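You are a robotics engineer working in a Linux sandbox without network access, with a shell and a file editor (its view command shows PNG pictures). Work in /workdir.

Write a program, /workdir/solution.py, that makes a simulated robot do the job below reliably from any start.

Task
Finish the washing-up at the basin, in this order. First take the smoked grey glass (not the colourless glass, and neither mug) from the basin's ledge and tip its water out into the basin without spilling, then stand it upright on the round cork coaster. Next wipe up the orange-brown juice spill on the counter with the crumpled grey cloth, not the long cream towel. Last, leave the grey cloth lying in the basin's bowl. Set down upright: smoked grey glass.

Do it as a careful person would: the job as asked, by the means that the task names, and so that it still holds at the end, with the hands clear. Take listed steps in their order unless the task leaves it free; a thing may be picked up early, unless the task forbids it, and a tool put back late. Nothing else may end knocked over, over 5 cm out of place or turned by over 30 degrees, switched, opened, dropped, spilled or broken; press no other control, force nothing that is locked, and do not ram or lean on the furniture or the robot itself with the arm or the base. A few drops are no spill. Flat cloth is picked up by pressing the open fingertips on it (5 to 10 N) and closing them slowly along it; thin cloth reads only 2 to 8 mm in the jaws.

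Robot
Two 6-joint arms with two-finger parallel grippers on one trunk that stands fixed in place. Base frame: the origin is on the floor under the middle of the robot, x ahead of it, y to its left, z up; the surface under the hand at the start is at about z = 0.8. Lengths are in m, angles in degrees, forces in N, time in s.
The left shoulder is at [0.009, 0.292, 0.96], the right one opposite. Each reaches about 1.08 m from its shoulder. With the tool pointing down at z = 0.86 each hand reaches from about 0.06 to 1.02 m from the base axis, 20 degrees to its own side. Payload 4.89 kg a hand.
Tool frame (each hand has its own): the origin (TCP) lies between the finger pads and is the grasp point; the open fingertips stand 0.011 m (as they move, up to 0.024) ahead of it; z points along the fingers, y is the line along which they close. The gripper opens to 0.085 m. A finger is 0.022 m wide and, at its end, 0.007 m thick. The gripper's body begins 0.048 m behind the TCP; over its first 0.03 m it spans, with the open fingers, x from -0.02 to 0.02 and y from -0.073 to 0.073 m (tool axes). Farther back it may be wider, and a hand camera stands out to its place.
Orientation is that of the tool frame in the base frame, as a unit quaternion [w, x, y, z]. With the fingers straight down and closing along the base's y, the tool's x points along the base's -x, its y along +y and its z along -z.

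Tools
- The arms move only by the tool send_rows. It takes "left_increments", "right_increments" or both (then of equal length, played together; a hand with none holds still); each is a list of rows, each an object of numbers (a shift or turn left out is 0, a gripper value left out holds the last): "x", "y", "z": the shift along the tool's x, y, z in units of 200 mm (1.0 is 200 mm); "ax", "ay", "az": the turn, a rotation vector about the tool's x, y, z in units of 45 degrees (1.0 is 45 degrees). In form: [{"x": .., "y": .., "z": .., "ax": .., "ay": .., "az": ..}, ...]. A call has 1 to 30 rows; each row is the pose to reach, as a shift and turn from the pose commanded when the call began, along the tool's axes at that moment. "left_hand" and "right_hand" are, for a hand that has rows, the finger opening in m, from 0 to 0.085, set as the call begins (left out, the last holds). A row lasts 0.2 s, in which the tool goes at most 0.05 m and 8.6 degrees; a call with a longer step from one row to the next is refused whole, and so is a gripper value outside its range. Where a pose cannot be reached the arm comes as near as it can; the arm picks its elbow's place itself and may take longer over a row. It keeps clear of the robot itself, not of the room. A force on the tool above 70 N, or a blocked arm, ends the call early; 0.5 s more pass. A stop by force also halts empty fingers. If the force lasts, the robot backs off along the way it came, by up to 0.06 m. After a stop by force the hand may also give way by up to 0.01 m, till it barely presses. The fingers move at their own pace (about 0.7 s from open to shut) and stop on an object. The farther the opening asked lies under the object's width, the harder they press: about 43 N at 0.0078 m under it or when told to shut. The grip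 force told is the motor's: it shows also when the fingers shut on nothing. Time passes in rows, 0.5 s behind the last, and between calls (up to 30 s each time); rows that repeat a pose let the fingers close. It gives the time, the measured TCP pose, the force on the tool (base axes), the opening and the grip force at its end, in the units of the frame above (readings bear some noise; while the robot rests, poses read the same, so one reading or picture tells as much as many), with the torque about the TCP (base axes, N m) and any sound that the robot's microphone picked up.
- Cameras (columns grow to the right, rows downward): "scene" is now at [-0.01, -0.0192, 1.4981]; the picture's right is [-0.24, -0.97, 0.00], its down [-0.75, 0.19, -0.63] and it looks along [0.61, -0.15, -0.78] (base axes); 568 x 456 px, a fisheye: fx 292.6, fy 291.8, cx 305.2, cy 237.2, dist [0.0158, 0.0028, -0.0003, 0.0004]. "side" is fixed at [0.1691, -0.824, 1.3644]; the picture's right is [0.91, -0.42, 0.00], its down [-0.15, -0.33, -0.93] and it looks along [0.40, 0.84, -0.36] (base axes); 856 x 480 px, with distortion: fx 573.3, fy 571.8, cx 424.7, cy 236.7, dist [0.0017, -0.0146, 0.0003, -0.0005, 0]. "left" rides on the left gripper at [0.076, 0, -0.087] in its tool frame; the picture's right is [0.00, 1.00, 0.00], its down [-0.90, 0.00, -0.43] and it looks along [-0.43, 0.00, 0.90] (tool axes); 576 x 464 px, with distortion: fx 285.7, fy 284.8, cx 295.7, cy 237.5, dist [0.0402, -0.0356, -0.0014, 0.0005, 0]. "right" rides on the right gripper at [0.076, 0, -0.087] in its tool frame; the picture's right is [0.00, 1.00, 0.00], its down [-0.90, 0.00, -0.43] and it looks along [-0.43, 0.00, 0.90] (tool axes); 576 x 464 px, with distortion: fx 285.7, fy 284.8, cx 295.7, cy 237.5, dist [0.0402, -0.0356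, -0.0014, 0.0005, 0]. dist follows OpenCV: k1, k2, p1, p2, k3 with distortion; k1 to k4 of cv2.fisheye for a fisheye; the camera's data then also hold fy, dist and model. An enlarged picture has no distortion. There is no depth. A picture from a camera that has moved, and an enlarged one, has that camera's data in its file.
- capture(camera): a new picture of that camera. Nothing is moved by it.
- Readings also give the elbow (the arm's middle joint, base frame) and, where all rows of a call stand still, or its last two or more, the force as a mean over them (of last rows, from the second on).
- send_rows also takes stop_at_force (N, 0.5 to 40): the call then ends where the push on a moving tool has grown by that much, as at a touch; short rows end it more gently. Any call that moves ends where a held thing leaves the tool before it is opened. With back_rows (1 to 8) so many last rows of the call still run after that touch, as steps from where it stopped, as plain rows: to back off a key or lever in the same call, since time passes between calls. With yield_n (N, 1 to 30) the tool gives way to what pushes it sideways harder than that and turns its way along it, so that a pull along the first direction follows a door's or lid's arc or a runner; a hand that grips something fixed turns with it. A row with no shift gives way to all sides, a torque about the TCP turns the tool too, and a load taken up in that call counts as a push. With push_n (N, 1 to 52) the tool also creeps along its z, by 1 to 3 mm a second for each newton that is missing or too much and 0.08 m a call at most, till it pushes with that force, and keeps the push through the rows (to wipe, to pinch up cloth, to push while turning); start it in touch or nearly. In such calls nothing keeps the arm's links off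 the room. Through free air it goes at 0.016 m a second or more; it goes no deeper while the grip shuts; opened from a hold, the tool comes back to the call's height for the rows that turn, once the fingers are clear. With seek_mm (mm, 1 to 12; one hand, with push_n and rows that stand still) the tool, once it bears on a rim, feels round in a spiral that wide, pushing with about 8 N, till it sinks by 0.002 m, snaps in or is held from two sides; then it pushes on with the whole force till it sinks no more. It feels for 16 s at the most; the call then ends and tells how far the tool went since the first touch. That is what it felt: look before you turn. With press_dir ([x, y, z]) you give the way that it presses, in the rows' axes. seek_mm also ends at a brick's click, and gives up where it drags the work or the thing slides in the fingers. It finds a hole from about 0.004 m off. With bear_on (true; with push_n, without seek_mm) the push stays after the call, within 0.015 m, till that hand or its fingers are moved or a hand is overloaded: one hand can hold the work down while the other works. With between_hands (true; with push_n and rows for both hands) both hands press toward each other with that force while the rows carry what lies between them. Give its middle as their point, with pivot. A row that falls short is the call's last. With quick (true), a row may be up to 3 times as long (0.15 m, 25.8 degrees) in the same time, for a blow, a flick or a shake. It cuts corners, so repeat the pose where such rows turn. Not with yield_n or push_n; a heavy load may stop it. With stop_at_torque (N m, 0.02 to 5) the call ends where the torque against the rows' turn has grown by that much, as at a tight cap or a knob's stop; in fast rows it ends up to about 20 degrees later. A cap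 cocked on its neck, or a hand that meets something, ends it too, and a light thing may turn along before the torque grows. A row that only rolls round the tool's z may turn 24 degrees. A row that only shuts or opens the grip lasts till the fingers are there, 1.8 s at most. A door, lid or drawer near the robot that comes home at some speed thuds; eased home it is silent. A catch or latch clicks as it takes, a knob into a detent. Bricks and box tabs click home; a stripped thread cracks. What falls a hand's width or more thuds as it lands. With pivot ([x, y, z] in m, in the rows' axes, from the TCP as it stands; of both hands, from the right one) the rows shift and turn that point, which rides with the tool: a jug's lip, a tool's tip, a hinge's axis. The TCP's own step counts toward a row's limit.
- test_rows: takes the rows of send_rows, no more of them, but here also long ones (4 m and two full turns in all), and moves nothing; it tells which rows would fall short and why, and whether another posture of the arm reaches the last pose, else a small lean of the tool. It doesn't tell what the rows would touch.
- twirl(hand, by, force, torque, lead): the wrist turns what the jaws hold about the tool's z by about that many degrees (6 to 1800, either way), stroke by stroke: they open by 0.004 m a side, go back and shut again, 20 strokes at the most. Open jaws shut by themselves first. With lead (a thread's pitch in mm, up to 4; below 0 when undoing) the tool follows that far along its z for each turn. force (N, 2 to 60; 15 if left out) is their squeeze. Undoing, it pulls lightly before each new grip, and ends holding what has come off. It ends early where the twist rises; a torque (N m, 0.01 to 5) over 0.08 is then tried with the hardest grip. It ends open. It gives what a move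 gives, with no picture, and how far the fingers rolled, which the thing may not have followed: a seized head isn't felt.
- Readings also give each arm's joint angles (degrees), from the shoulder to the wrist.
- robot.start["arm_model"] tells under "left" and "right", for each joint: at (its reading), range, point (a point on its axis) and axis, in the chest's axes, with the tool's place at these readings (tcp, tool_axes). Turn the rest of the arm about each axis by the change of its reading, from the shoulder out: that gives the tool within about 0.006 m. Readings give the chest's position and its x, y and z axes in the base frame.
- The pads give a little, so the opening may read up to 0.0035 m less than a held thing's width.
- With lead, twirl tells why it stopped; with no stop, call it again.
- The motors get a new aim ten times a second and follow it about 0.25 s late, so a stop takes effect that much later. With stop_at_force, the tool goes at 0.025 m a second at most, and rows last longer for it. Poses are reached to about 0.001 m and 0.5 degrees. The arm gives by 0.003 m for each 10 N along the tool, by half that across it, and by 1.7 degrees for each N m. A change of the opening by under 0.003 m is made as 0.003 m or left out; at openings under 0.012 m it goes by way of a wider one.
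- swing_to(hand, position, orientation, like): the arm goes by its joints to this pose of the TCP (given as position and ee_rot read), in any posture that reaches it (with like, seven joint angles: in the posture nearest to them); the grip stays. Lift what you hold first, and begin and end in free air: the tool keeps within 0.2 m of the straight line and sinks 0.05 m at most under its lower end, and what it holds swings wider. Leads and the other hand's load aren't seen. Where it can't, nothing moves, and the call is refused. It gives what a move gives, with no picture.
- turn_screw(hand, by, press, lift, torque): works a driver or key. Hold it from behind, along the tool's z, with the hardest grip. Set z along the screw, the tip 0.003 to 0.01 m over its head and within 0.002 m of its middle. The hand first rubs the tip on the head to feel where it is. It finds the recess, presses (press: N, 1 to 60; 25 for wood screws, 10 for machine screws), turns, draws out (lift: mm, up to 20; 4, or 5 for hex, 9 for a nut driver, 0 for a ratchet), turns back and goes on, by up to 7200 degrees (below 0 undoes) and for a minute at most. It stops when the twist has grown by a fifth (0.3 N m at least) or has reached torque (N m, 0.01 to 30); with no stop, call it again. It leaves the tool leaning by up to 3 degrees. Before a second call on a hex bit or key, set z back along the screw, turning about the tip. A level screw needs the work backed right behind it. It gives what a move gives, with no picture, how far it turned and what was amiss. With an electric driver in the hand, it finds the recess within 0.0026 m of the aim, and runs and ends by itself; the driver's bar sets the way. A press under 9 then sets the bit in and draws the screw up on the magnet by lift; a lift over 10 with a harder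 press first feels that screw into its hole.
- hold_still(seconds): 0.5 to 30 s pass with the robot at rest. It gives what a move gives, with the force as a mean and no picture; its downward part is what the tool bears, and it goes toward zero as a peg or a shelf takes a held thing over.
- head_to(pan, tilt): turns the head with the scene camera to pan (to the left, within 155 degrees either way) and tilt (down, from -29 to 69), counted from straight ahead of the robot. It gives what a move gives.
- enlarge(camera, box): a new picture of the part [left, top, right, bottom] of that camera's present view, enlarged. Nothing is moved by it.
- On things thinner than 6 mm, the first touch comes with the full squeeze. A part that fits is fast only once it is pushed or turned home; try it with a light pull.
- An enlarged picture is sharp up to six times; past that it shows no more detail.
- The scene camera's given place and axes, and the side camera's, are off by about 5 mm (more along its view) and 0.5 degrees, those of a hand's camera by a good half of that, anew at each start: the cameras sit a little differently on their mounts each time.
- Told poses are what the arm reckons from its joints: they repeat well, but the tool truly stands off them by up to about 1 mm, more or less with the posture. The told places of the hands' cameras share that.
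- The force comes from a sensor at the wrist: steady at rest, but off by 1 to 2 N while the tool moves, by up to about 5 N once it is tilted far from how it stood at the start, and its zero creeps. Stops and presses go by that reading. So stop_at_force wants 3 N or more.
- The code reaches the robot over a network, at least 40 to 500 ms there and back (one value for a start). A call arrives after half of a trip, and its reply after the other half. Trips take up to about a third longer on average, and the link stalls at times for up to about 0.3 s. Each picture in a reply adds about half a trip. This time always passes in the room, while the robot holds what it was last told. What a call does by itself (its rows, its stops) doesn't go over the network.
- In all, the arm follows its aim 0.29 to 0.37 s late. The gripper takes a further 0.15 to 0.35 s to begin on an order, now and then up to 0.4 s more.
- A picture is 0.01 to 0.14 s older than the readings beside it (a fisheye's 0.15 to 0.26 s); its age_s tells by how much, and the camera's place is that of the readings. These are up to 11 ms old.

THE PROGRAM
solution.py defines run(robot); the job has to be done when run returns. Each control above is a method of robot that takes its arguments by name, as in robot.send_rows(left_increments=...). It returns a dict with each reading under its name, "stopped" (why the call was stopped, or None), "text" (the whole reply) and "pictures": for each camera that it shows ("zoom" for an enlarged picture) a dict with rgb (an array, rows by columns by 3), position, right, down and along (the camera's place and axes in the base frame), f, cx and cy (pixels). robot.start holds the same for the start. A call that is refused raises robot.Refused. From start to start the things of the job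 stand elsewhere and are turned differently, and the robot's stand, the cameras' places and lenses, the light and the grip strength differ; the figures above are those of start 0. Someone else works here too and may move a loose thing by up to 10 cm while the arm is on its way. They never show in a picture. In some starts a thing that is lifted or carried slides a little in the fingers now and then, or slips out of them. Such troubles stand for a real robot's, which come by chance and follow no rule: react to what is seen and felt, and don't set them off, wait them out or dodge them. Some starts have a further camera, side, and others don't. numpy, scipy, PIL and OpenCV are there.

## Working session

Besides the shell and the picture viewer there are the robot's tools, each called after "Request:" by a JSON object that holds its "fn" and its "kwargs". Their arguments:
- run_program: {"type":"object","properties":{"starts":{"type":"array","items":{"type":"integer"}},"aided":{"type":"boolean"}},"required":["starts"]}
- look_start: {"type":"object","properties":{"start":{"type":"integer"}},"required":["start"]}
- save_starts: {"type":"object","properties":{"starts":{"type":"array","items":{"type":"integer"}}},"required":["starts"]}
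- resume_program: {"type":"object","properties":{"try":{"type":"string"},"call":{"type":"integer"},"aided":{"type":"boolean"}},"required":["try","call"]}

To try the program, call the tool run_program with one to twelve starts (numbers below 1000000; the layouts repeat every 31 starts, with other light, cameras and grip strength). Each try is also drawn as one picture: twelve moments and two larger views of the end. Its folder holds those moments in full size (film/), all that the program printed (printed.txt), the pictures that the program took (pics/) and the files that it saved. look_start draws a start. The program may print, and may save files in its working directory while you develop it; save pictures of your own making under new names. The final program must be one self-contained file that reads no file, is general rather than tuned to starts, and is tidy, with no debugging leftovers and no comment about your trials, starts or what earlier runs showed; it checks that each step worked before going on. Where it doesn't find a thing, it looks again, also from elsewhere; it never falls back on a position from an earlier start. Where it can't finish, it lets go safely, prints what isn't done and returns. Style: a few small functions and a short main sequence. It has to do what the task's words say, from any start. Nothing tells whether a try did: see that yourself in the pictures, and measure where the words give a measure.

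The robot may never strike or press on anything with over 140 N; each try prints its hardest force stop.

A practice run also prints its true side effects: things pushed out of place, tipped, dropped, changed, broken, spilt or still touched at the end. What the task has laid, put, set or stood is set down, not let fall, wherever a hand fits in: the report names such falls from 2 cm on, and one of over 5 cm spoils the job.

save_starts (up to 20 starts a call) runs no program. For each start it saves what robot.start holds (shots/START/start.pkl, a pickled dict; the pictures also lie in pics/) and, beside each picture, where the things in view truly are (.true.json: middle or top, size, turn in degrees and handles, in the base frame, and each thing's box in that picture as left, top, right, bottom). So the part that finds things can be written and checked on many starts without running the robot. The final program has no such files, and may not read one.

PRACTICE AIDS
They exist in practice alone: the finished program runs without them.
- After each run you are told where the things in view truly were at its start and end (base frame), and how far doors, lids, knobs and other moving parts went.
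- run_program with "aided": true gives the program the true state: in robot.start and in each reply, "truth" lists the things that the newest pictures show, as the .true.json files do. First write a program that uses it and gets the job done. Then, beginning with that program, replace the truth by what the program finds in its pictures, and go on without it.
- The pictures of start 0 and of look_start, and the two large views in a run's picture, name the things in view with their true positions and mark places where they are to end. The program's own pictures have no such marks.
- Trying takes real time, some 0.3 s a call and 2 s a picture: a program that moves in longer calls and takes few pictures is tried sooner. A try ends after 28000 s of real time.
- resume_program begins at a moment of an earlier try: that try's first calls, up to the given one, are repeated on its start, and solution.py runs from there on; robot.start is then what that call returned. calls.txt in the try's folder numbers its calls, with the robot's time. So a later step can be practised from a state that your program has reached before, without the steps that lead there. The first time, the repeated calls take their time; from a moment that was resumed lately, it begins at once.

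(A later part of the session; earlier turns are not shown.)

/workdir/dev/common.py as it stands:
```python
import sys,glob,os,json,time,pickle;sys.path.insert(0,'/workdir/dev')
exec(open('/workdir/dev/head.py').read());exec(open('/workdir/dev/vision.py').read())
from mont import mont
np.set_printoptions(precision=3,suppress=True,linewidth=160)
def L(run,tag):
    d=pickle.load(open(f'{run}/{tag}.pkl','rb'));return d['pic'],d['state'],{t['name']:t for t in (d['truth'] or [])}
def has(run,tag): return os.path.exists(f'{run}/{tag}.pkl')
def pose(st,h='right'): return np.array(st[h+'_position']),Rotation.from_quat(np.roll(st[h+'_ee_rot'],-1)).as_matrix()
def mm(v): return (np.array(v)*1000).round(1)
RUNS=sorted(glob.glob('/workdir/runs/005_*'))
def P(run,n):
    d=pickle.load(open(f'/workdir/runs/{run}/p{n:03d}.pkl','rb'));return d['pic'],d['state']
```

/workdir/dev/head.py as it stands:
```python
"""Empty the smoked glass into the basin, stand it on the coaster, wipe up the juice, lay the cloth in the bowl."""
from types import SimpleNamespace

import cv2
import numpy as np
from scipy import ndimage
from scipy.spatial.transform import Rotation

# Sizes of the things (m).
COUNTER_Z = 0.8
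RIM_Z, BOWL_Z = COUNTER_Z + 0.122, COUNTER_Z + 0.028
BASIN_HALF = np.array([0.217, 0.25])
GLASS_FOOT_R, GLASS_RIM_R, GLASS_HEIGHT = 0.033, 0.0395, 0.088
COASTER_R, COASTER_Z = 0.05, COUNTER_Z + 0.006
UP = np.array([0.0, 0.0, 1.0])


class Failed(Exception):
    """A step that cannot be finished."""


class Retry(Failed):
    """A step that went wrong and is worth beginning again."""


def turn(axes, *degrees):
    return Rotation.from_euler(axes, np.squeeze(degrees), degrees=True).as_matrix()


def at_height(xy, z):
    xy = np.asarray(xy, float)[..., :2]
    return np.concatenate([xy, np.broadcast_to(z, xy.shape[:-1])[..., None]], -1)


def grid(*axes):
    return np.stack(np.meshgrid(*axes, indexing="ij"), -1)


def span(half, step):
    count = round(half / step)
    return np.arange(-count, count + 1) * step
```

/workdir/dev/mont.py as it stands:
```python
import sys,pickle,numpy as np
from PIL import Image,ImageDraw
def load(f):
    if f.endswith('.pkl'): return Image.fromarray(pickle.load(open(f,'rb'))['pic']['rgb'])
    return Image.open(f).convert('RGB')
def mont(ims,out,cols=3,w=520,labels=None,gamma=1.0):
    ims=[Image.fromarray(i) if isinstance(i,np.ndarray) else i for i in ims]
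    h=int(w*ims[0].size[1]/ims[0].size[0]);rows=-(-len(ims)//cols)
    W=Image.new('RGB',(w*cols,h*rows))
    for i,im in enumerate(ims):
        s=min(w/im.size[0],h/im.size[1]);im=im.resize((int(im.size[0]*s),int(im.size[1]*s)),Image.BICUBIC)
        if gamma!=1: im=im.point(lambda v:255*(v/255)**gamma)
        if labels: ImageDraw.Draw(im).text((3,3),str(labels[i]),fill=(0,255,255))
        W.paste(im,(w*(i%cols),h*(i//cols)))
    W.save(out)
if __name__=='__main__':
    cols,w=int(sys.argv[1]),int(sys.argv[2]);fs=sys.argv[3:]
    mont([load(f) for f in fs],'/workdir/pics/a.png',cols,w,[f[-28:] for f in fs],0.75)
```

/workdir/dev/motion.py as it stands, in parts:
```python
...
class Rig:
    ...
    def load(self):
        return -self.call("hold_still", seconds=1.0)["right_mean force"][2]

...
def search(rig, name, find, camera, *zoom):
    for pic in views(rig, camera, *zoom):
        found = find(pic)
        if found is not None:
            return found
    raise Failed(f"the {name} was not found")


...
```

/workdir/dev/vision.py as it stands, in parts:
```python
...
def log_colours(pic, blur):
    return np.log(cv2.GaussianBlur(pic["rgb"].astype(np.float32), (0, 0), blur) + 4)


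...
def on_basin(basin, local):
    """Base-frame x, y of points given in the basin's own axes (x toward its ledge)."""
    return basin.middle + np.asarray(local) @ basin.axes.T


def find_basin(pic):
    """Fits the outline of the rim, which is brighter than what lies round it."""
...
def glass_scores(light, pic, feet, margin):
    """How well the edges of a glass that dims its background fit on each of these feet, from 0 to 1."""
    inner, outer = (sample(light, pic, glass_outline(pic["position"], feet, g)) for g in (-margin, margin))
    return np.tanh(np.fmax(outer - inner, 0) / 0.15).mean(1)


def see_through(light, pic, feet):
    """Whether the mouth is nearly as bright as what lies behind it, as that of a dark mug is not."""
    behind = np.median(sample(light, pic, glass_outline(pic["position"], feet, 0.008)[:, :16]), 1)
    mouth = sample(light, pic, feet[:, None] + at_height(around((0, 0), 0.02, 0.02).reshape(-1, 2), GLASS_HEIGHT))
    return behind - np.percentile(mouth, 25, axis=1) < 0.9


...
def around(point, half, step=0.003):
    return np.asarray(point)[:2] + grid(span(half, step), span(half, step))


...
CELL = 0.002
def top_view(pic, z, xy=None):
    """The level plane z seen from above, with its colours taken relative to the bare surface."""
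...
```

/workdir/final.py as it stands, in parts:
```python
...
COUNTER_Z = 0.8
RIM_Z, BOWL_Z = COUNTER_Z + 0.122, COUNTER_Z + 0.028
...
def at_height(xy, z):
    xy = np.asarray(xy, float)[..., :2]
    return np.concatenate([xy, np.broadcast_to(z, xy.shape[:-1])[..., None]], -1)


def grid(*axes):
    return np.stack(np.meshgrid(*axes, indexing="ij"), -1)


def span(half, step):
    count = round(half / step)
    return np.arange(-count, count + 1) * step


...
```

```bash
cd /workdir; cat > dev/summ.py <<'E'
import sys,glob,re,os,pickle,numpy as np
sys.path.insert(0,'/workdir/dev');from mont import mont,load
runs=sorted(glob.glob(f'/workdir/runs/{sys.argv[1]}_start*'),key=lambda r:int(r.split('start')[1]))
ims=[];lab=[]
for r in runs:
    L=open(r+'/log.txt').read().split('\n')
    w=[float(re.search(r'F \[[^,]*,[^,]*, ([^\]]*)\]',l)[1]) for l in L if 'hold_still 1.0' in l]
    stops=[(float(re.search(r'\[[^,]*,[^,]*, ([^\]]*)\] F',l)[1]),re.search(r'gap (\S+) (\S+)',l).groups()) for l in L if 'stopped' in l]
    g=[l.split('> ')[1] for l in L if '> find_glass' in l];c=[l.split('coaster ')[1] for l in L if '> find_coaster' in l]
    print(r.split('_')[-1],'dW',np.round(np.diff(w),2),'touch',[s[0] for s in stops],'gap',[s[1][0] for s in stops if float(s[1][0])<0.084],stops[0][1][1] if stops else '','juice',[l.split()[-1] for l in L if 'juice_left' in l],'none',sum('None' in l and '>' in l for l in L),'short',sum('SHORT' in l for l in L),[l[:60] for l in L if l.startswith('!!')],{s for l in L for s in re.findall(r'thud|click|crack|clink',l)} or '')
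    def before(key,k=0):
        i=[i for i,l in enumerate(L) if key in l]
        if not i:return None
        j=i[-1]
        while not L[j][:1].isdigit():j-=1
        return f'{r}/p{int(L[j].split()[0]):03d}.pkl'
    for key in('> find_glass','> juice_left','> find_cloth_in_bowl'):
        f=before(key)
        if f and os.path.exists(f): ims.append(load(f).resize((300,270)));lab.append(r.split('_')[-1])
mont(ims,'/workdir/pics/a.png',9,200,lab,0.8)
E
python3 dev/summ.py 007
```

```text
start31 dW [1.77] touch [0.8558, 0.8241, 0.8399, 0.8734] gap ['0.0736', '0.0123', '0.0123'] 33.9 juice ['0.0'] none 0 short 0 [] 
start33 dW [0.94] touch [0.8506, 0.8238, 0.8386, 0.868] gap ['0.073', '0.0131', '0.0128'] 24.2 juice ['0.0'] none 0 short 0 [] 
start34 dW [0.74] touch [0.8684, 0.8683, 0.8226, 0.8399, 0.8691] gap ['0.0772', '0.0772', '0.0127', '0.0123'] 25.8 juice ['0.0'] none 0 short 0 [] 
start37 dW [1.16] touch [0.8557, 0.8222, 0.8401, 0.8684] gap ['0.0747', '0.0137', '0.0137'] 24.2 juice ['0.0'] none 0 short 0 [] 
start39 dW [0.76] touch [0.8562, 0.8229, 0.8396, 0.8709] gap ['0.0749', '0.0125', '0.0119'] 25.9 juice ['0.0'] none 0 short 0 [] 
start41 dW [0.81] touch [0.8561, 0.8226, 0.841, 0.8712] gap ['0.0756', '0.0112', '0.0109'] 34.2 juice ['0.0'] none 0 short 0 [] 
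start43 dW [0.77] touch [0.8557, 0.8231, 0.8406, 0.8696] gap ['0.0752', '0.0105', '0.0101'] 36.9 juice ['0.0'] none 0 short 0 [] 
start46 dW [1.23] touch [0.8537, 0.8226, 0.8402, 0.8705] gap ['0.0735', '0.0109', '0.0109'] 28.8 juice ['0.0'] none 0 short 0 [] 
start50 dW [-0.09  0.05] touch [0.857, 0.8227, 0.8403, 0.8704] gap ['0.0755', '0.0122', '0.0115'] 26.6 juice ['0.0'] none 0 short 0 [] 
start51 dW [0.38] touch [0.8621, 0.8212, 0.8397, 0.8719] gap ['0.0745', '0.0144', '0.014'] 24.1 juice ['0.0'] none 0 short 0 [] 
start52 dW [1.2] touch [0.8496, 0.8228, 0.8415, 0.8682] gap ['0.0725', '0.0133', '0.0133'] 42.2 juice ['0.0'] none 0 short 0 [] 
start53 dW [0.67] touch [0.8559, 0.8227, 0.8391, 0.8666] gap ['0.0751', '0.0116', '0.0107'] 42.8 juice ['0.0'] none 0 short 0 [] 
```

View /workdir/pics/a.png

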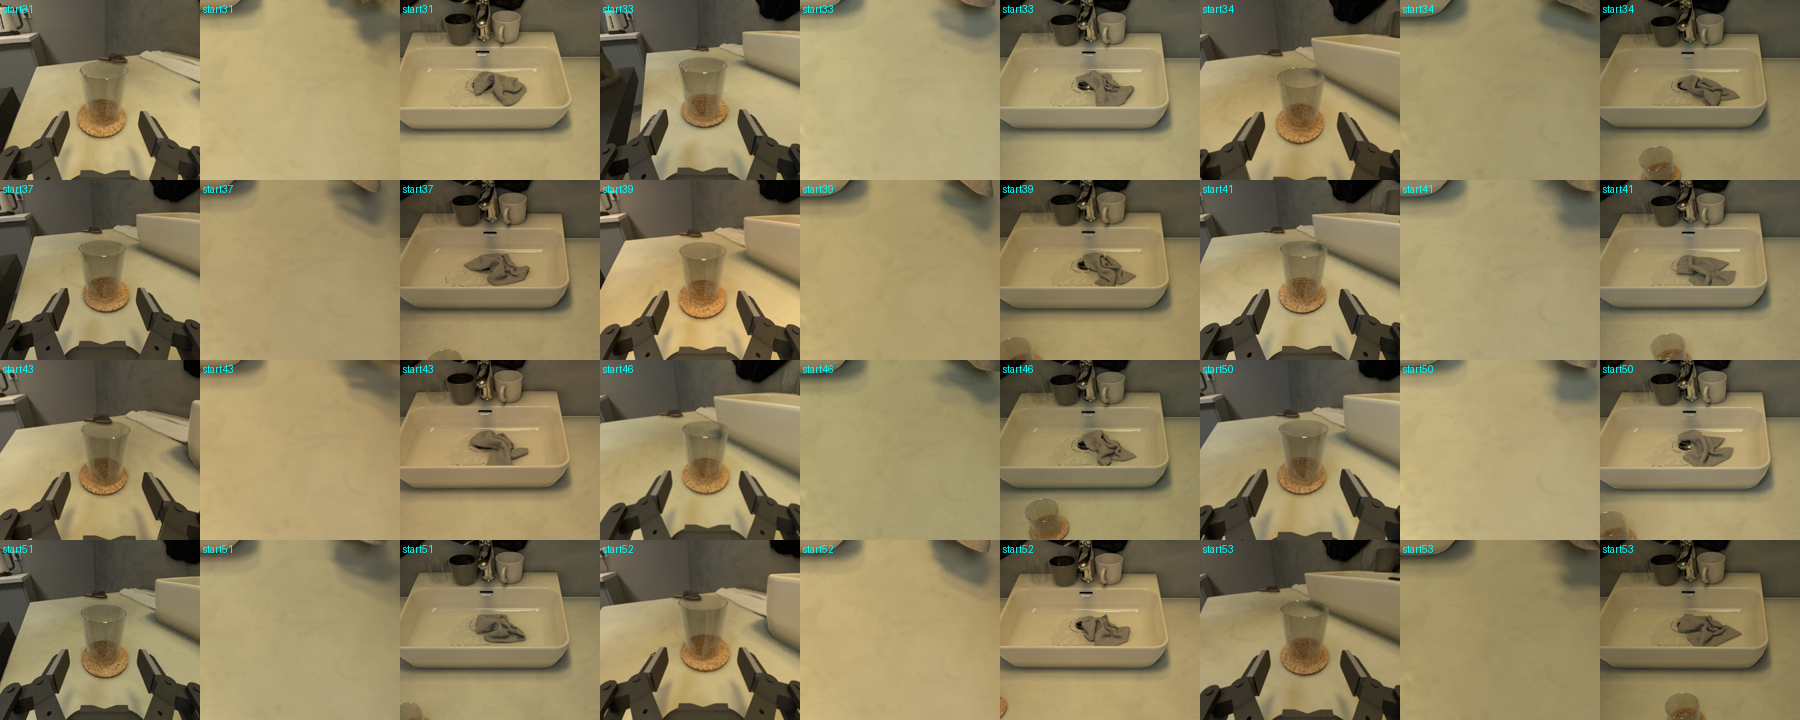

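View /workdir/runs/007_start50/film.png

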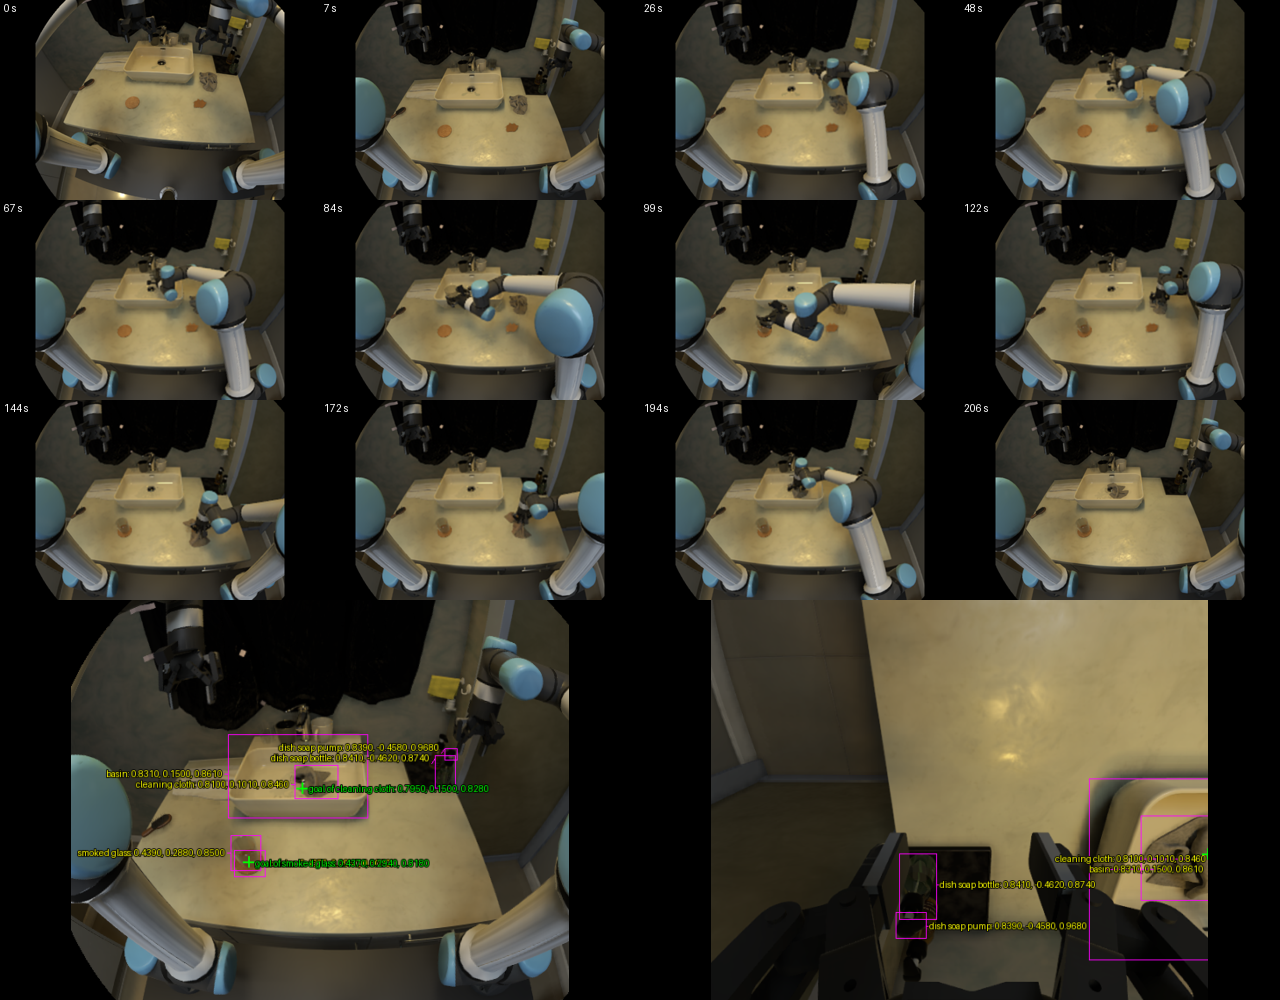

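```bash
cd /workdir; for r in runs/007_start*; do echo $r $(grep -E '> find_(glass|coaster|cloth) ' $r/log.txt | sed 's/ *> find_//; s/glass/g/; s/coaster/c/; s/cloth/k/; s/0\.922//; s/0\.806//' | tr -d '[]' | tr -s ' ' | tr '\n' '|'); done | cut -c10-260; sed -n 22,50p runs/007_start34/log.txt | cut -c1-120; R=runs/007_start; python3 dev/mont.py 4 420 ${R}50/p016.pkl ${R}50/p043.pkl ${R}51/p016.pkl ${R}51/p038.pkl
```

```text
start31 g 1.029 -0.132 |g 1.0056 -0.1244 |g 1.005 -0.1236 |c 0.3812 0.3324|c 0.381 0.332|g 0.3814 0.3322 |c 0.376 0.331|k 0.6828 -0.3307|k 0.6858 -0.331 |k 0.6865 -0.3312|
start33 g 1.0188 -0.0268 |g 1.0038 -0.026 |g 1.0028 -0.0246 |c 0.3297 0.1563|c 0.3297 0.1563|g 0.3297 0.1579 |c 0.3347 0.1633|k 0.6826 -0.2314|k 0.6845 -0.2311|k 0.6865 -0.2309|
start34 g 0.979 -0.0324 |g 1.0032 -0.023 |g 1.003 -0.0248 |c 0.4497 0.1797|c 0.4497 0.1797|g 0.4489 0.1813 |c 0.4447 0.1807|k 0.6841 -0.235 |k 0.6845 -0.2334|k 0.6856 -0.2302|
start37 g 1.0122 -0.014 |g 1.0038 -0.0268 |g 1.0024 -0.0258 |c 0.376 0.1946|c 0.376 0.1946|g 0.3752 0.195 |c 0.383 0.1906|k 0.6808 -0.234 |k 0.684 -0.2322|k 0.6851 -0.233 |
start39 g 1.003 -0.033 |g 1.0034 -0.0252 |g 1.0028 -0.0242 |c 0.4167 0.2713|c 0.4167 0.2713|g 0.4151 0.2705 |c 0.412 0.2647|k 0.6863 -0.233 |k 0.6879 -0.2316|k 0.6876 -0.2292|
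start41 g 0.9856 -0.0284 |g 0.9992 -0.023 |g 1.001 -0.0248 |c 0.425 0.145|c 0.4248 0.1456|g 0.424 0.1472 |c 0.4218 0.1486|k 0.682 -0.2335|k 0.6839 -0.2303|k 0.6839 -0.2262|
start43 g 1.008 -0.0988 |g 0.9856 -0.098 |g 0.985 -0.0972 |c 0.443 0.363|c 0.443 0.363|g 0.444 0.3624 |c 0.4417 0.3677|k 0.685 -0.2751|k 0.6861 -0.2765|k 0.687 -0.2766|
start46 g 0.9894 -0.0504 |g 0.9812 -0.0534 |g 0.9828 -0.0526 |c 0.475 0.217|c 0.475 0.217|g 0.4764 0.2166 |c 0.4757 0.2157|k 0.6873 -0.2293|k 0.6879 -0.2277|k 0.6891 -0.2267|
start50 g 1.0322 -0.025 |g 1.0028 -0.0232 |g 1.0026 -0.024 |c 0.437 0.289|c 0.437 0.289|g 0.4374 0.2872 |c 0.436 0.292|k 0.6802 -0.2286|k 0.6816 -0.2286|k 0.6851 -0.2264|
start51 g 0.9978 -0.077 |g 1.004 -0.076 |g 1.0024 -0.0752 |c 0.397 0.247|c 0.397 0.247|g 0.3978 0.2488 |c 0.398 0.244|k 0.6773 -0.2841|k 0.6816 -0.2834|k 0.683 -0.2838|
start52 g 0.989 -0.0838 |g 1.0082 -0.073 |g 1.0058 -0.073 |c 0.469 0.339|c 0.469 0.339|g 0.4708 0.3406 |c 0.472 0.336|k 0.6796 -0.2845|k 0.6818 -0.2829|k 0.6834 -0.2829|
start53 g 1.0025 -0.0387 |g 1.0047 -0.0267 |g 1.0037 -0.0241 |c 0.4317 0.1137|c 0.4317 0.1137|g 0.4305 0.1143 |c 0.431 0.113|k 0.6825 -0.2287|k 0.6841 -0.2284|k 0.685 -0.2286|
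17 t 22.2 send_rows 2 [0.9317, -0.0556, 0.9781] F [-1.8, -1.2, 3.3] gap 0.0852 0.1   
18 t 26.1 send_rows 5 5 [1.0001, -0.0255, 0.9725] F [-2.0, -1.6, 3.5] gap 0.0852 0.2   
19 t 28.0 send_rows 1 0.0 [1.0001, -0.0256, 0.9725] F [-2.08, -1.57, 3.29] gap 0.0757 25.4   
20 t 29.7 send_rows 5 [0.9914, -0.03, 0.988] F [-1.5, -1.5, 0.1] gap 0.0757 26.0   
21 t 32.4 send_rows 10 [0.8803, -0.0758, 1.003] F [-1.8, -1.4, 0.8] gap 0.0757 25.6   
22 t 35.9 send_rows 14 [0.7762, 0.0805, 0.99] F [-1.6, -1.4, 0.5] gap 0.0772 25.5   
23 t 37.5 hold_still 1.0 [0.7763, 0.0803, 0.9901] F [-1.64, -1.65, 0.4] gap 0.0772 25.5   
24 t 44.0 send_rows 29 [0.7761, 0.0805, 0.9905] F [-1.5, -1.5, 1.2] gap 0.0772 24.7   
25 t 47.5 send_rows 14 [0.7766, 0.0801, 0.9899] F [-1.7, -2.0, 1.0] gap 0.0772 25.5   
26 t 49.5 hold_still 1.5 [0.7766, 0.0802, 0.9899] F [-1.66, -1.97, 1.21] gap 0.0772 25.0   
27 t 54.0 send_rows 19 [0.7757, 0.0801, 0.9897] F [-1.5, -2.1, 1.1] gap 0.0772 25.3   
28 t 55.6 hold_still 1.0 [0.7757, 0.0801, 0.9897] F [-1.33, -2.01, 1.14] gap 0.0772 25.3   
29 t 56.9 send_rows 3 [0.7755, 0.0799, 1.01] F [-1.8, -2.0, 1.2] gap 0.0772 25.3   
30 capture {'camera': 'left'}
    > find_coaster [0.4497 0.1797]
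31 t 59.7 send_rows 8 [0.5908, 0.1328, 1.0106] F [-1.2, -1.8, 2.8] gap 0.0772 25.2   
32 capture {'camera': 'left'}
    > find_coaster [0.4497 0.1797]
33 t 62.0 send_rows 6 [0.4482, 0.177, 1.0111] F [-1.0, -1.7, 2.8] gap 0.0772 24.9   
34 t 64.2 send_rows 7 [0.4482, 0.178, 0.8907] F [-1.3, -1.2, 3.2] gap 0.0772 24.9   
35 t 66.4 send_rows 18 4 [0.4484, 0.1784, 0.8684] F [-1.7, -1.1, 4.7] gap 0.0772 25.8 stopped in row 8 (right hand): the
36 t 67.5 send_rows 12 4 [0.4483, 0.1784, 0.8683] F [-1.3, -1.4, 5.4] gap 0.0772 24.6 stopped in row 2 (right hand): the
37 t 69.2 send_rows 3 0.085 [0.4482, 0.1783, 0.8683] F [-1.29, -1.11, 5.17] gap 0.0852 0.0   
38 t 71.2 send_rows 7 [0.4051, 0.1111, 0.8755] F [-1.6, -0.8, 5.0] gap 0.0852 0.0   
39 capture {'camera': 'right'}
    > find_glass [0.4489 0.1813 0.806 ]
    > find_coaster [0.4447 0.1807]
40 t 73.3 send_rows 6 [0.4049, 0.1106, 1.0494] F [-1.2, -1.0, 5.1] gap 0.0852 0.1   
41 t 76.4 send_rows 12 [0.6407, -0.2005, 1.1707] F [-1.6, -1.1, 2.2] gap 0.0852 0.0   
```

View /workdir/pics/a.png

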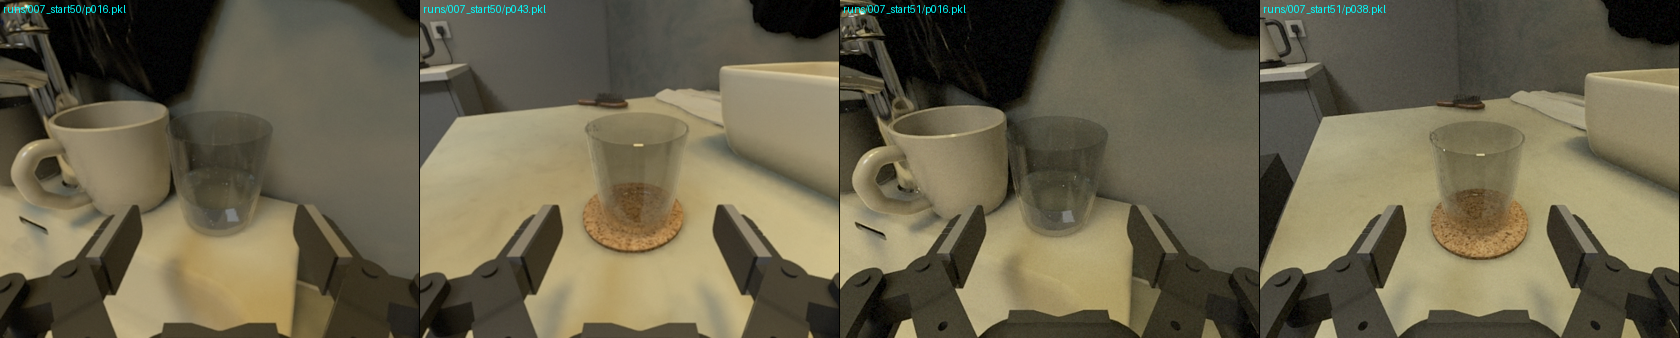

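```bash
cd /workdir; cat > dev/margins.py <<'E'
from common import *
import re
def best(pic,Pl,z):
    feet, light = at_height(Pl.reshape(-1, 2), z), log_colours(pic, 0.8).mean(2)
    s=glass_scores(light, pic, feet, 0.0025) * see_through(light, pic, feet);return feet,s
def calls(L,key):
    out=[]
    for i,l in enumerate(L):
        if key in l and 'None' not in l:
            j=i
            while not L[j][:1].isdigit():j-=1
            out.append((int(L[j].split()[0]),np.array([float(v) for v in re.findall(r'-?\d+\.\d*(?:e-?\d+)?',l.split(key)[1])])))
    return out
rows=[]
for pat in sys.argv[1:]:
  for r in sorted(glob.glob(f'/workdir/runs/{pat}_start*')):
    run=os.path.basename(r);Lg=open(r+'/log.txt').read().split('\n')
    G=calls(Lg,'> find_glass');e=calls(Lg,'> mounting_error')[0][1]
    b=find_basin(P(run,4)[0]);feet,s=best(P(run,G[0][0])[0],on_basin(b,grid(np.arange(0.115,0.215,0.003),span(0.25,0.003))),RIM_Z)
    far=np.abs(feet[:,1]-feet[s.argmax(),1])>0.04;row=[b.score,s.max(),s[far].max()]
    for n,g in (G[1],G[2],G[-1]):
        pic,st=P(run,n);pic['position']=pic['position']+pose(st)[1]@e;feet,s=best(pic,around(g,0.12),g[2]);far=np.linalg.norm(feet-g,axis=1)>0.03;row+=[s[~far].max(),s[far].max()]
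    sp=calls(Lg,'> find_spill')[0][1];n=[int(l.split()[0]) for l,m in zip(Lg,Lg[1:]) if 'juice_left' in m][0]
    v=top_view(P(run,n)[0],COUNTER_Z,around(sp[:2],0.085,CELL));row+=[np.sort(v.red.ravel())[-8],v.bare.mean()]
    rows.append(row)
print('basin, scene true/false, far true/false, near true/false, placed true/false, red8, bare');print(np.percentile(rows,[0,10,50,90,100],axis=0))
E
python3 dev/margins.py 007
```

```text
basin, scene true/false, far true/false, near true/false, placed true/false, red8, bare
[[0.803 0.736 0.558 0.703 0.475 0.724 0.517 0.615 0.446 0.008 1.   ]
 [0.866 0.765 0.564 0.703 0.484 0.736 0.533 0.664 0.451 0.009 1.   ]
 [0.947 0.808 0.604 0.727 0.512 0.772 0.554 0.69  0.511 0.014 1.   ]
 [0.959 0.879 0.621 0.748 0.556 0.792 0.57  0.759 0.575 0.016 1.   ]
 [0.972 0.884 0.626 0.753 0.56  0.821 0.587 0.784 0.583 0.018 1.   ]]
```

```bash
cd /workdir && cat build.sh && cat dev/head.py && cat dev/vision.py
```

```text
cd /workdir; cat dev/head.py dev/vision.py dev/motion.py > final.py
if [ "$1" = final ]; then cp final.py solution.py; else cat final.py dev/logger.py > solution.py; fi
python3 -m pyflakes solution.py 2>/dev/null; python3 -c "import ast;ast.parse(open('solution.py').read())"; awk 'length>120{print FILENAME": "FNR" long"}' final.py; wc -l final.py
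"""Empty the smoked glass into the basin, stand it on the coaster, wipe up the juice, lay the cloth in the bowl."""
from types import SimpleNamespace

import cv2
import numpy as np
from scipy import ndimage
from scipy.spatial.transform import Rotation

# Sizes of the things (m).
COUNTER_Z = 0.8
RIM_Z, BOWL_Z = COUNTER_Z + 0.122, COUNTER_Z + 0.028
BASIN_HALF = np.array([0.217, 0.25])
GLASS_FOOT_R, GLASS_RIM_R, GLASS_HEIGHT = 0.033, 0.0395, 0.088
COASTER_R, COASTER_Z = 0.05, COUNTER_Z + 0.006
UP = np.array([0.0, 0.0, 1.0])


class Failed(Exception):
    """A step that cannot be finished."""


class Retry(Failed):
    """A step that went wrong and is worth beginning again."""


def turn(axes, *degrees):
    return Rotation.from_euler(axes, np.squeeze(degrees), degrees=True).as_matrix()


def at_height(xy, z):
    xy = np.asarray(xy, float)[..., :2]
    return np.concatenate([xy, np.broadcast_to(z, xy.shape[:-1])[..., None]], -1)


def grid(*axes):
    return np.stack(np.meshgrid(*axes, indexing="ij"), -1)


def span(half, step):
    count = round(half / step)
    return np.arange(-count, count + 1) * step


# ---------------------------------------------------------------- pictures

def project(pic, points):
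    """Pixels of base-frame points; far outside the picture for those that it cannot show."""
    ray = np.asarray(points, float) - pic["position"]
    x, y, z = ray @ pic["right"], ray @ pic["down"], ray @ pic["along"]
    k = pic.get("dist", np.zeros(5))
    if pic.get("model") == "fisheye":
        r = np.hypot(x, y) + 1e-12
        a = np.arctan2(r, z)
        scale = a * (1 + k[0] * a**2 + k[1] * a**4 + k[2] * a**6 + k[3] * a**8) / r
        u, v, seen = x * scale, y * scale, a < 1.05
    else:
        x, y = x / np.maximum(z, 1e-3), y / np.maximum(z, 1e-3)
        r2 = x * x + y * y
        scale = 1 + k[0] * r2 + k[1] * r2**2 + k[4] * r2**3
        u = x * scale + 2 * k[2] * x * y + k[3] * (r2 + 2 * x * x)
        v = y * scale + 2 * k[3] * x * y + k[2] * (r2 + 2 * y * y)
        seen = (z > 0) & (r2 < 2)
    pixels = np.stack([pic["cx"] + pic["f"] * u, pic["cy"] + pic.get("fy", pic["f"]) * v])
    return np.where(seen, pixels, -1e4)


def sample(image, pic, points):
    """Values of a one-channel image at base-frame points, NaN outside the picture."""
    return ndimage.map_coordinates(image, project(pic, points)[::-1], order=1, cval=np.nan)


def log_colours(pic, blur):
    return np.log(cv2.GaussianBlur(pic["rgb"].astype(np.float32), (0, 0), blur) + 4)


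def mounting_error(pic, tcp, axes):
    """How far a hand's camera sits from its told place (tool axes), from the edges of the open finger pads."""
    light = log_colours(pic, 0.7).mean(2)
    edges = [((-0.011, 0.0428, -0.016), (-0.011, 0.0428, 0.008), (0.5, 1, 0)),
             ((-0.008, 0.0428, 0.011), (0.008, 0.0428, 0.011), (0, 1, 0)),
             ((0.011, 0.0432, 0.011), (0.011, 0.0492, 0.011), (1, 0, -1)),
             ((0.011, 0.0442, -0.025), (0.011, 0.0442, 0.009), (0, 1, 0)),
             ((0.011, 0.0502, -0.025), (0.011, 0.0502, 0.009), (0, 1, 0)),
             ((0.011, 0.0447, -0.0265), (0.011, 0.0497, -0.0265), (1, 0, 0))]
    pads = np.array([[np.linspace(a, b, 8), np.tile(across, (8, 1))] for a, b, across in edges])
    points, across = np.concatenate([*pads, *(pads * [1, -1, 1])], axis=1)
    error = np.zeros(3)
    for step in (0.0012, 0.0006, 0.0003):
        errors = error + grid(*[span(5 * step, step)] * 3).reshape(-1, 3)
        one, other = (sample(light, pic, tcp + (points + way * step * across - errors[:, None]) @ axes.T)
                      for way in (-0.8, 0.8))
        error = errors[np.tanh(np.nan_to_num(np.abs(one - other)) / 0.4).mean(1).argmax()]
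    return error


# ---------------------------------------------------------------- finding the basin and the glass

def on_basin(basin, local):
    """Base-frame x, y of points given in the basin's own axes (x toward its ledge)."""
    return basin.middle + np.asarray(local) @ basin.axes.T


def find_basin(pic):
    """Fits the outline of the rim, which is brighter than what lies round it."""
    light, step = log_colours(pic, 0.7).mean(2), 0.004
    depth, width = np.round(BASIN_HALF / step).astype(int)
    front, back, right, left = edges = np.zeros((4, 2 * depth + 1, 2 * width + 1), np.float32)
    front[0, 15:-15] = back[-1, :15] = back[-1, -15:] = right[15:, 0] = left[15:, -1] = 1
    best = None
    for yaw in span(15, 1.5):
        axes = turn("z", yaw)[:2, :2]
        xy = grid(np.arange(0.3, 1.35, step), np.arange(-0.8, 0.9, step)) @ axes.T
        plane = np.nan_to_num(sample(light, pic, at_height(xy, RIM_Z)))
        along_x, along_y = np.clip(np.array(np.gradient(plane)) / 0.04, -1, 1)
        fit = sum(cv2.filter2D(cv2.dilate(slope, None), -1, edge)
                  for slope, edge in zip((along_x, -along_x, along_y, -along_y), edges)) / edges.sum()
        bright = ndimage.uniform_filter(1.0 * (plane > np.percentile(plane, 90) - 0.6), (2 * depth, 2 * width))
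        fit = ndimage.gaussian_filter(fit, 1) * (bright > 0.7)
        if best is None or fit.max() > best.score:
            best = SimpleNamespace(middle=xy.reshape(-1, 2)[fit.argmax()], axes=axes, score=fit.max())
    return best if best.score > 0.6 else None


def glass_outline(eye, feet, grow):
    """Edges (far rim, two sides, foot, near rim) of glasses on these feet as seen from the eye, grown by a margin."""
    away = feet[:, None, :2] - eye[:2]
    taper = (GLASS_RIM_R - GLASS_FOOT_R) / GLASS_HEIGHT
    at_eye = GLASS_FOOT_R + taper * (eye[2] - feet[:, None, 2])
    side = np.pi - np.arccos(np.clip(at_eye / np.linalg.norm(away, axis=-1), -1, 1))
    t, one = np.linspace(0, 1, 16), np.ones(16)
    near = (np.pi - side) * (2 * t - 1)
    angle = np.hstack([side * (2 * t - 1), side * one, -side * one, np.pi + near, np.pi + 0.8 * near])
    angle = angle + np.arctan2(away[..., 1], away[..., 0])
    level = np.hstack([one, t, t, 0 * t, one])
    grow = grow - np.repeat([0, 0.001, 0.001, 0.0013, -0.0005], 16)
    radius = GLASS_FOOT_R + taper * GLASS_HEIGHT * level + grow * np.repeat([1, 0], [64, 16])
    height = level * (GLASS_HEIGHT + 2 * grow) - grow + 0 * angle
    return feet[:, None] + np.stack([radius * np.cos(angle), radius * np.sin(angle), height], -1)


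def glass_scores(light, pic, feet, margin):
    """How well the edges of a glass that dims its background fit on each of these feet, from 0 to 1."""
    inner, outer = (sample(light, pic, glass_outline(pic["position"], feet, g)) for g in (-margin, margin))
    return np.tanh(np.fmax(outer - inner, 0) / 0.15).mean(1)


def see_through(light, pic, feet):
    """Whether the mouth is nearly as bright as what lies behind it, as that of a dark mug is not."""
    behind = np.median(sample(light, pic, glass_outline(pic["position"], feet, 0.008)[:, :16]), 1)
    mouth = sample(light, pic, feet[:, None] + at_height(around((0, 0), 0.02, 0.02).reshape(-1, 2), GLASS_HEIGHT))
    return behind - np.percentile(mouth, 25, axis=1) < 0.9


def find_glass(pic, places, z, least=0.52):
    """Foot of the smoked glass, searched at these x, y places on a surface at height z, or None."""
    feet, light = at_height(places.reshape(-1, 2), z), log_colours(pic, 0.8).mean(2)
    scores = glass_scores(light, pic, feet, 0.0025) * see_through(light, pic, feet)
    foot = feet[scores.argmax()]
    for step in (0.002, 0.0008):
        feet = at_height(around(foot, 5 * step, step).reshape(-1, 2), z)
        foot = feet[glass_scores(light, pic, feet, step).argmax()]
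    return foot if scores.max() > least else None


def around(point, half, step=0.003):
    return np.asarray(point)[:2] + grid(span(half, step), span(half, step))


# ---------------------------------------------------------------- finding things that lie flat

CELL = 0.002


def top_view(pic, z, xy=None):
    """The level plane z seen from above, with its colours taken relative to the bare surface."""
    if xy is None:
        xy = grid(np.arange(0.1, 1.1, CELL), np.arange(-0.8, 0.9, CELL))
    colours = log_colours(pic, 1.0)
    r, g, b = (sample(colours[..., i], pic, at_height(xy, z)) for i in range(3))
    light = (r + g + b) / 3
    bare = light >= np.nanpercentile(light, 55)
    light, red, yellow = (np.nan_to_num(v - np.median(v[bare])) for v in (light, r - g, g - b))
    red, yellow = (ndimage.gaussian_filter(v, 0.8) for v in (red, yellow))
    grey = red - 0.4 * yellow
    return SimpleNamespace(xy=xy, light=light, red=red, grey=grey,
                           bare=np.isfinite(r) & (light > -0.7) & (grey < 0.024) & (red < 0.1))


def patches(view, mask, least, most):
    """Parts of the mask with an area in this range, each with its border; those with the barest border first."""
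    mask = ndimage.binary_fill_holes(ndimage.binary_closing(ndimage.binary_opening(mask, iterations=2), iterations=3))
    labels, _ = ndimage.label(mask)
    areas = np.bincount(labels.ravel()) * CELL**2
    parts = [labels == label for label, area in enumerate(areas) if label and least < area < most]
    found = [(p, ndimage.binary_dilation(p, iterations=7) & ~ndimage.binary_dilation(p, iterations=3)) for p in parts]
    return sorted((f for f in found if view.bare[f[1]].mean() > 0.5), key=lambda f: -view.bare[f[1]].mean())


def find_coaster(pic, xy=None):
    """Middle of the reddish disc, or None if too little of its edge is seen."""
    view = top_view(pic, COASTER_Z, xy)
    red, fit = np.where(view.light > -1.3, view.red, np.nan), 0
    angles = np.linspace(0, 2 * np.pi, 60, endpoint=False)
    for way in np.c_[np.cos(angles), np.sin(angles)]:
        inner, outer = (np.roll(red, np.round(-way * r / CELL).astype(int), (0, 1))
                        for r in (COASTER_R - 0.004, COASTER_R + 0.004))
        fit = fit + np.clip(np.nan_to_num(inner - outer) / 0.14, 0, 1) / len(angles)
    fit = ndimage.gaussian_filter(fit, 0.7)
    return view.xy[fit > 0.97 * fit.max()].mean(0) if fit.max() > 0.7 else None


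def off_coaster(view, coaster):
    return np.linalg.norm(view.xy - coaster, axis=-1) > COASTER_R + 0.035


def find_spill(pic, coaster):
    """Points of the counter that the juice covers, or None."""
    view = top_view(pic, COUNTER_Z)
    juice = (view.red > 0.16) & (view.light > -1.1) & off_coaster(view, coaster)
    return next((view.xy[part] for part, _ in patches(view, juice, 0.0015, 0.02)), None)


def juice_left(pic, spill, coaster):
    """Area of the juice that is still on and round the place of the spill, or None if that place is hidden."""
    view = top_view(pic, COUNTER_Z, around(spill.mean(0), np.ptp(spill, axis=0).max() / 2 + 0.04, CELL))
    juice = (view.red > 0.055) & (view.light > -1.1) & off_coaster(view, coaster)
    return juice.sum() * CELL**2 if (view.bare | juice).mean() > 0.8 else None


def find_cloth(pic, coaster, xy=None):
    """Middle of the grey cloth on the counter, or None."""
    view = top_view(pic, COUNTER_Z + 0.015, xy)
    cloth = (view.grey > 0.024) & (view.light < -0.05) & (view.light > -1.5) & off_coaster(view, coaster)
    for part, border in patches(view, cloth, 0.008, 0.04):
        narrow, wide = np.sqrt(np.linalg.eigvalsh(np.cov(view.xy[part].T)))
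        darker = np.median(view.light[border]) - np.median(view.light[part])
        if 0.2 < darker < 0.9 and wide < 3.2 * narrow and np.median(view.red[part]) < 0.16:
            return view.xy[part].mean(0)
    return None


def find_cloth_in_bowl(pic, basin):
    """Middle of the cloth where it shows dark on the bowl's floor, or None."""
    view = top_view(pic, BOWL_Z + 0.015, on_basin(basin, grid(np.arange(-0.16, 0.09, CELL), span(0.22, CELL))))
    return next((view.xy[part].mean(0) for part, _ in patches(view, view.light < -0.3, 0.007, 0.04)), None)
```

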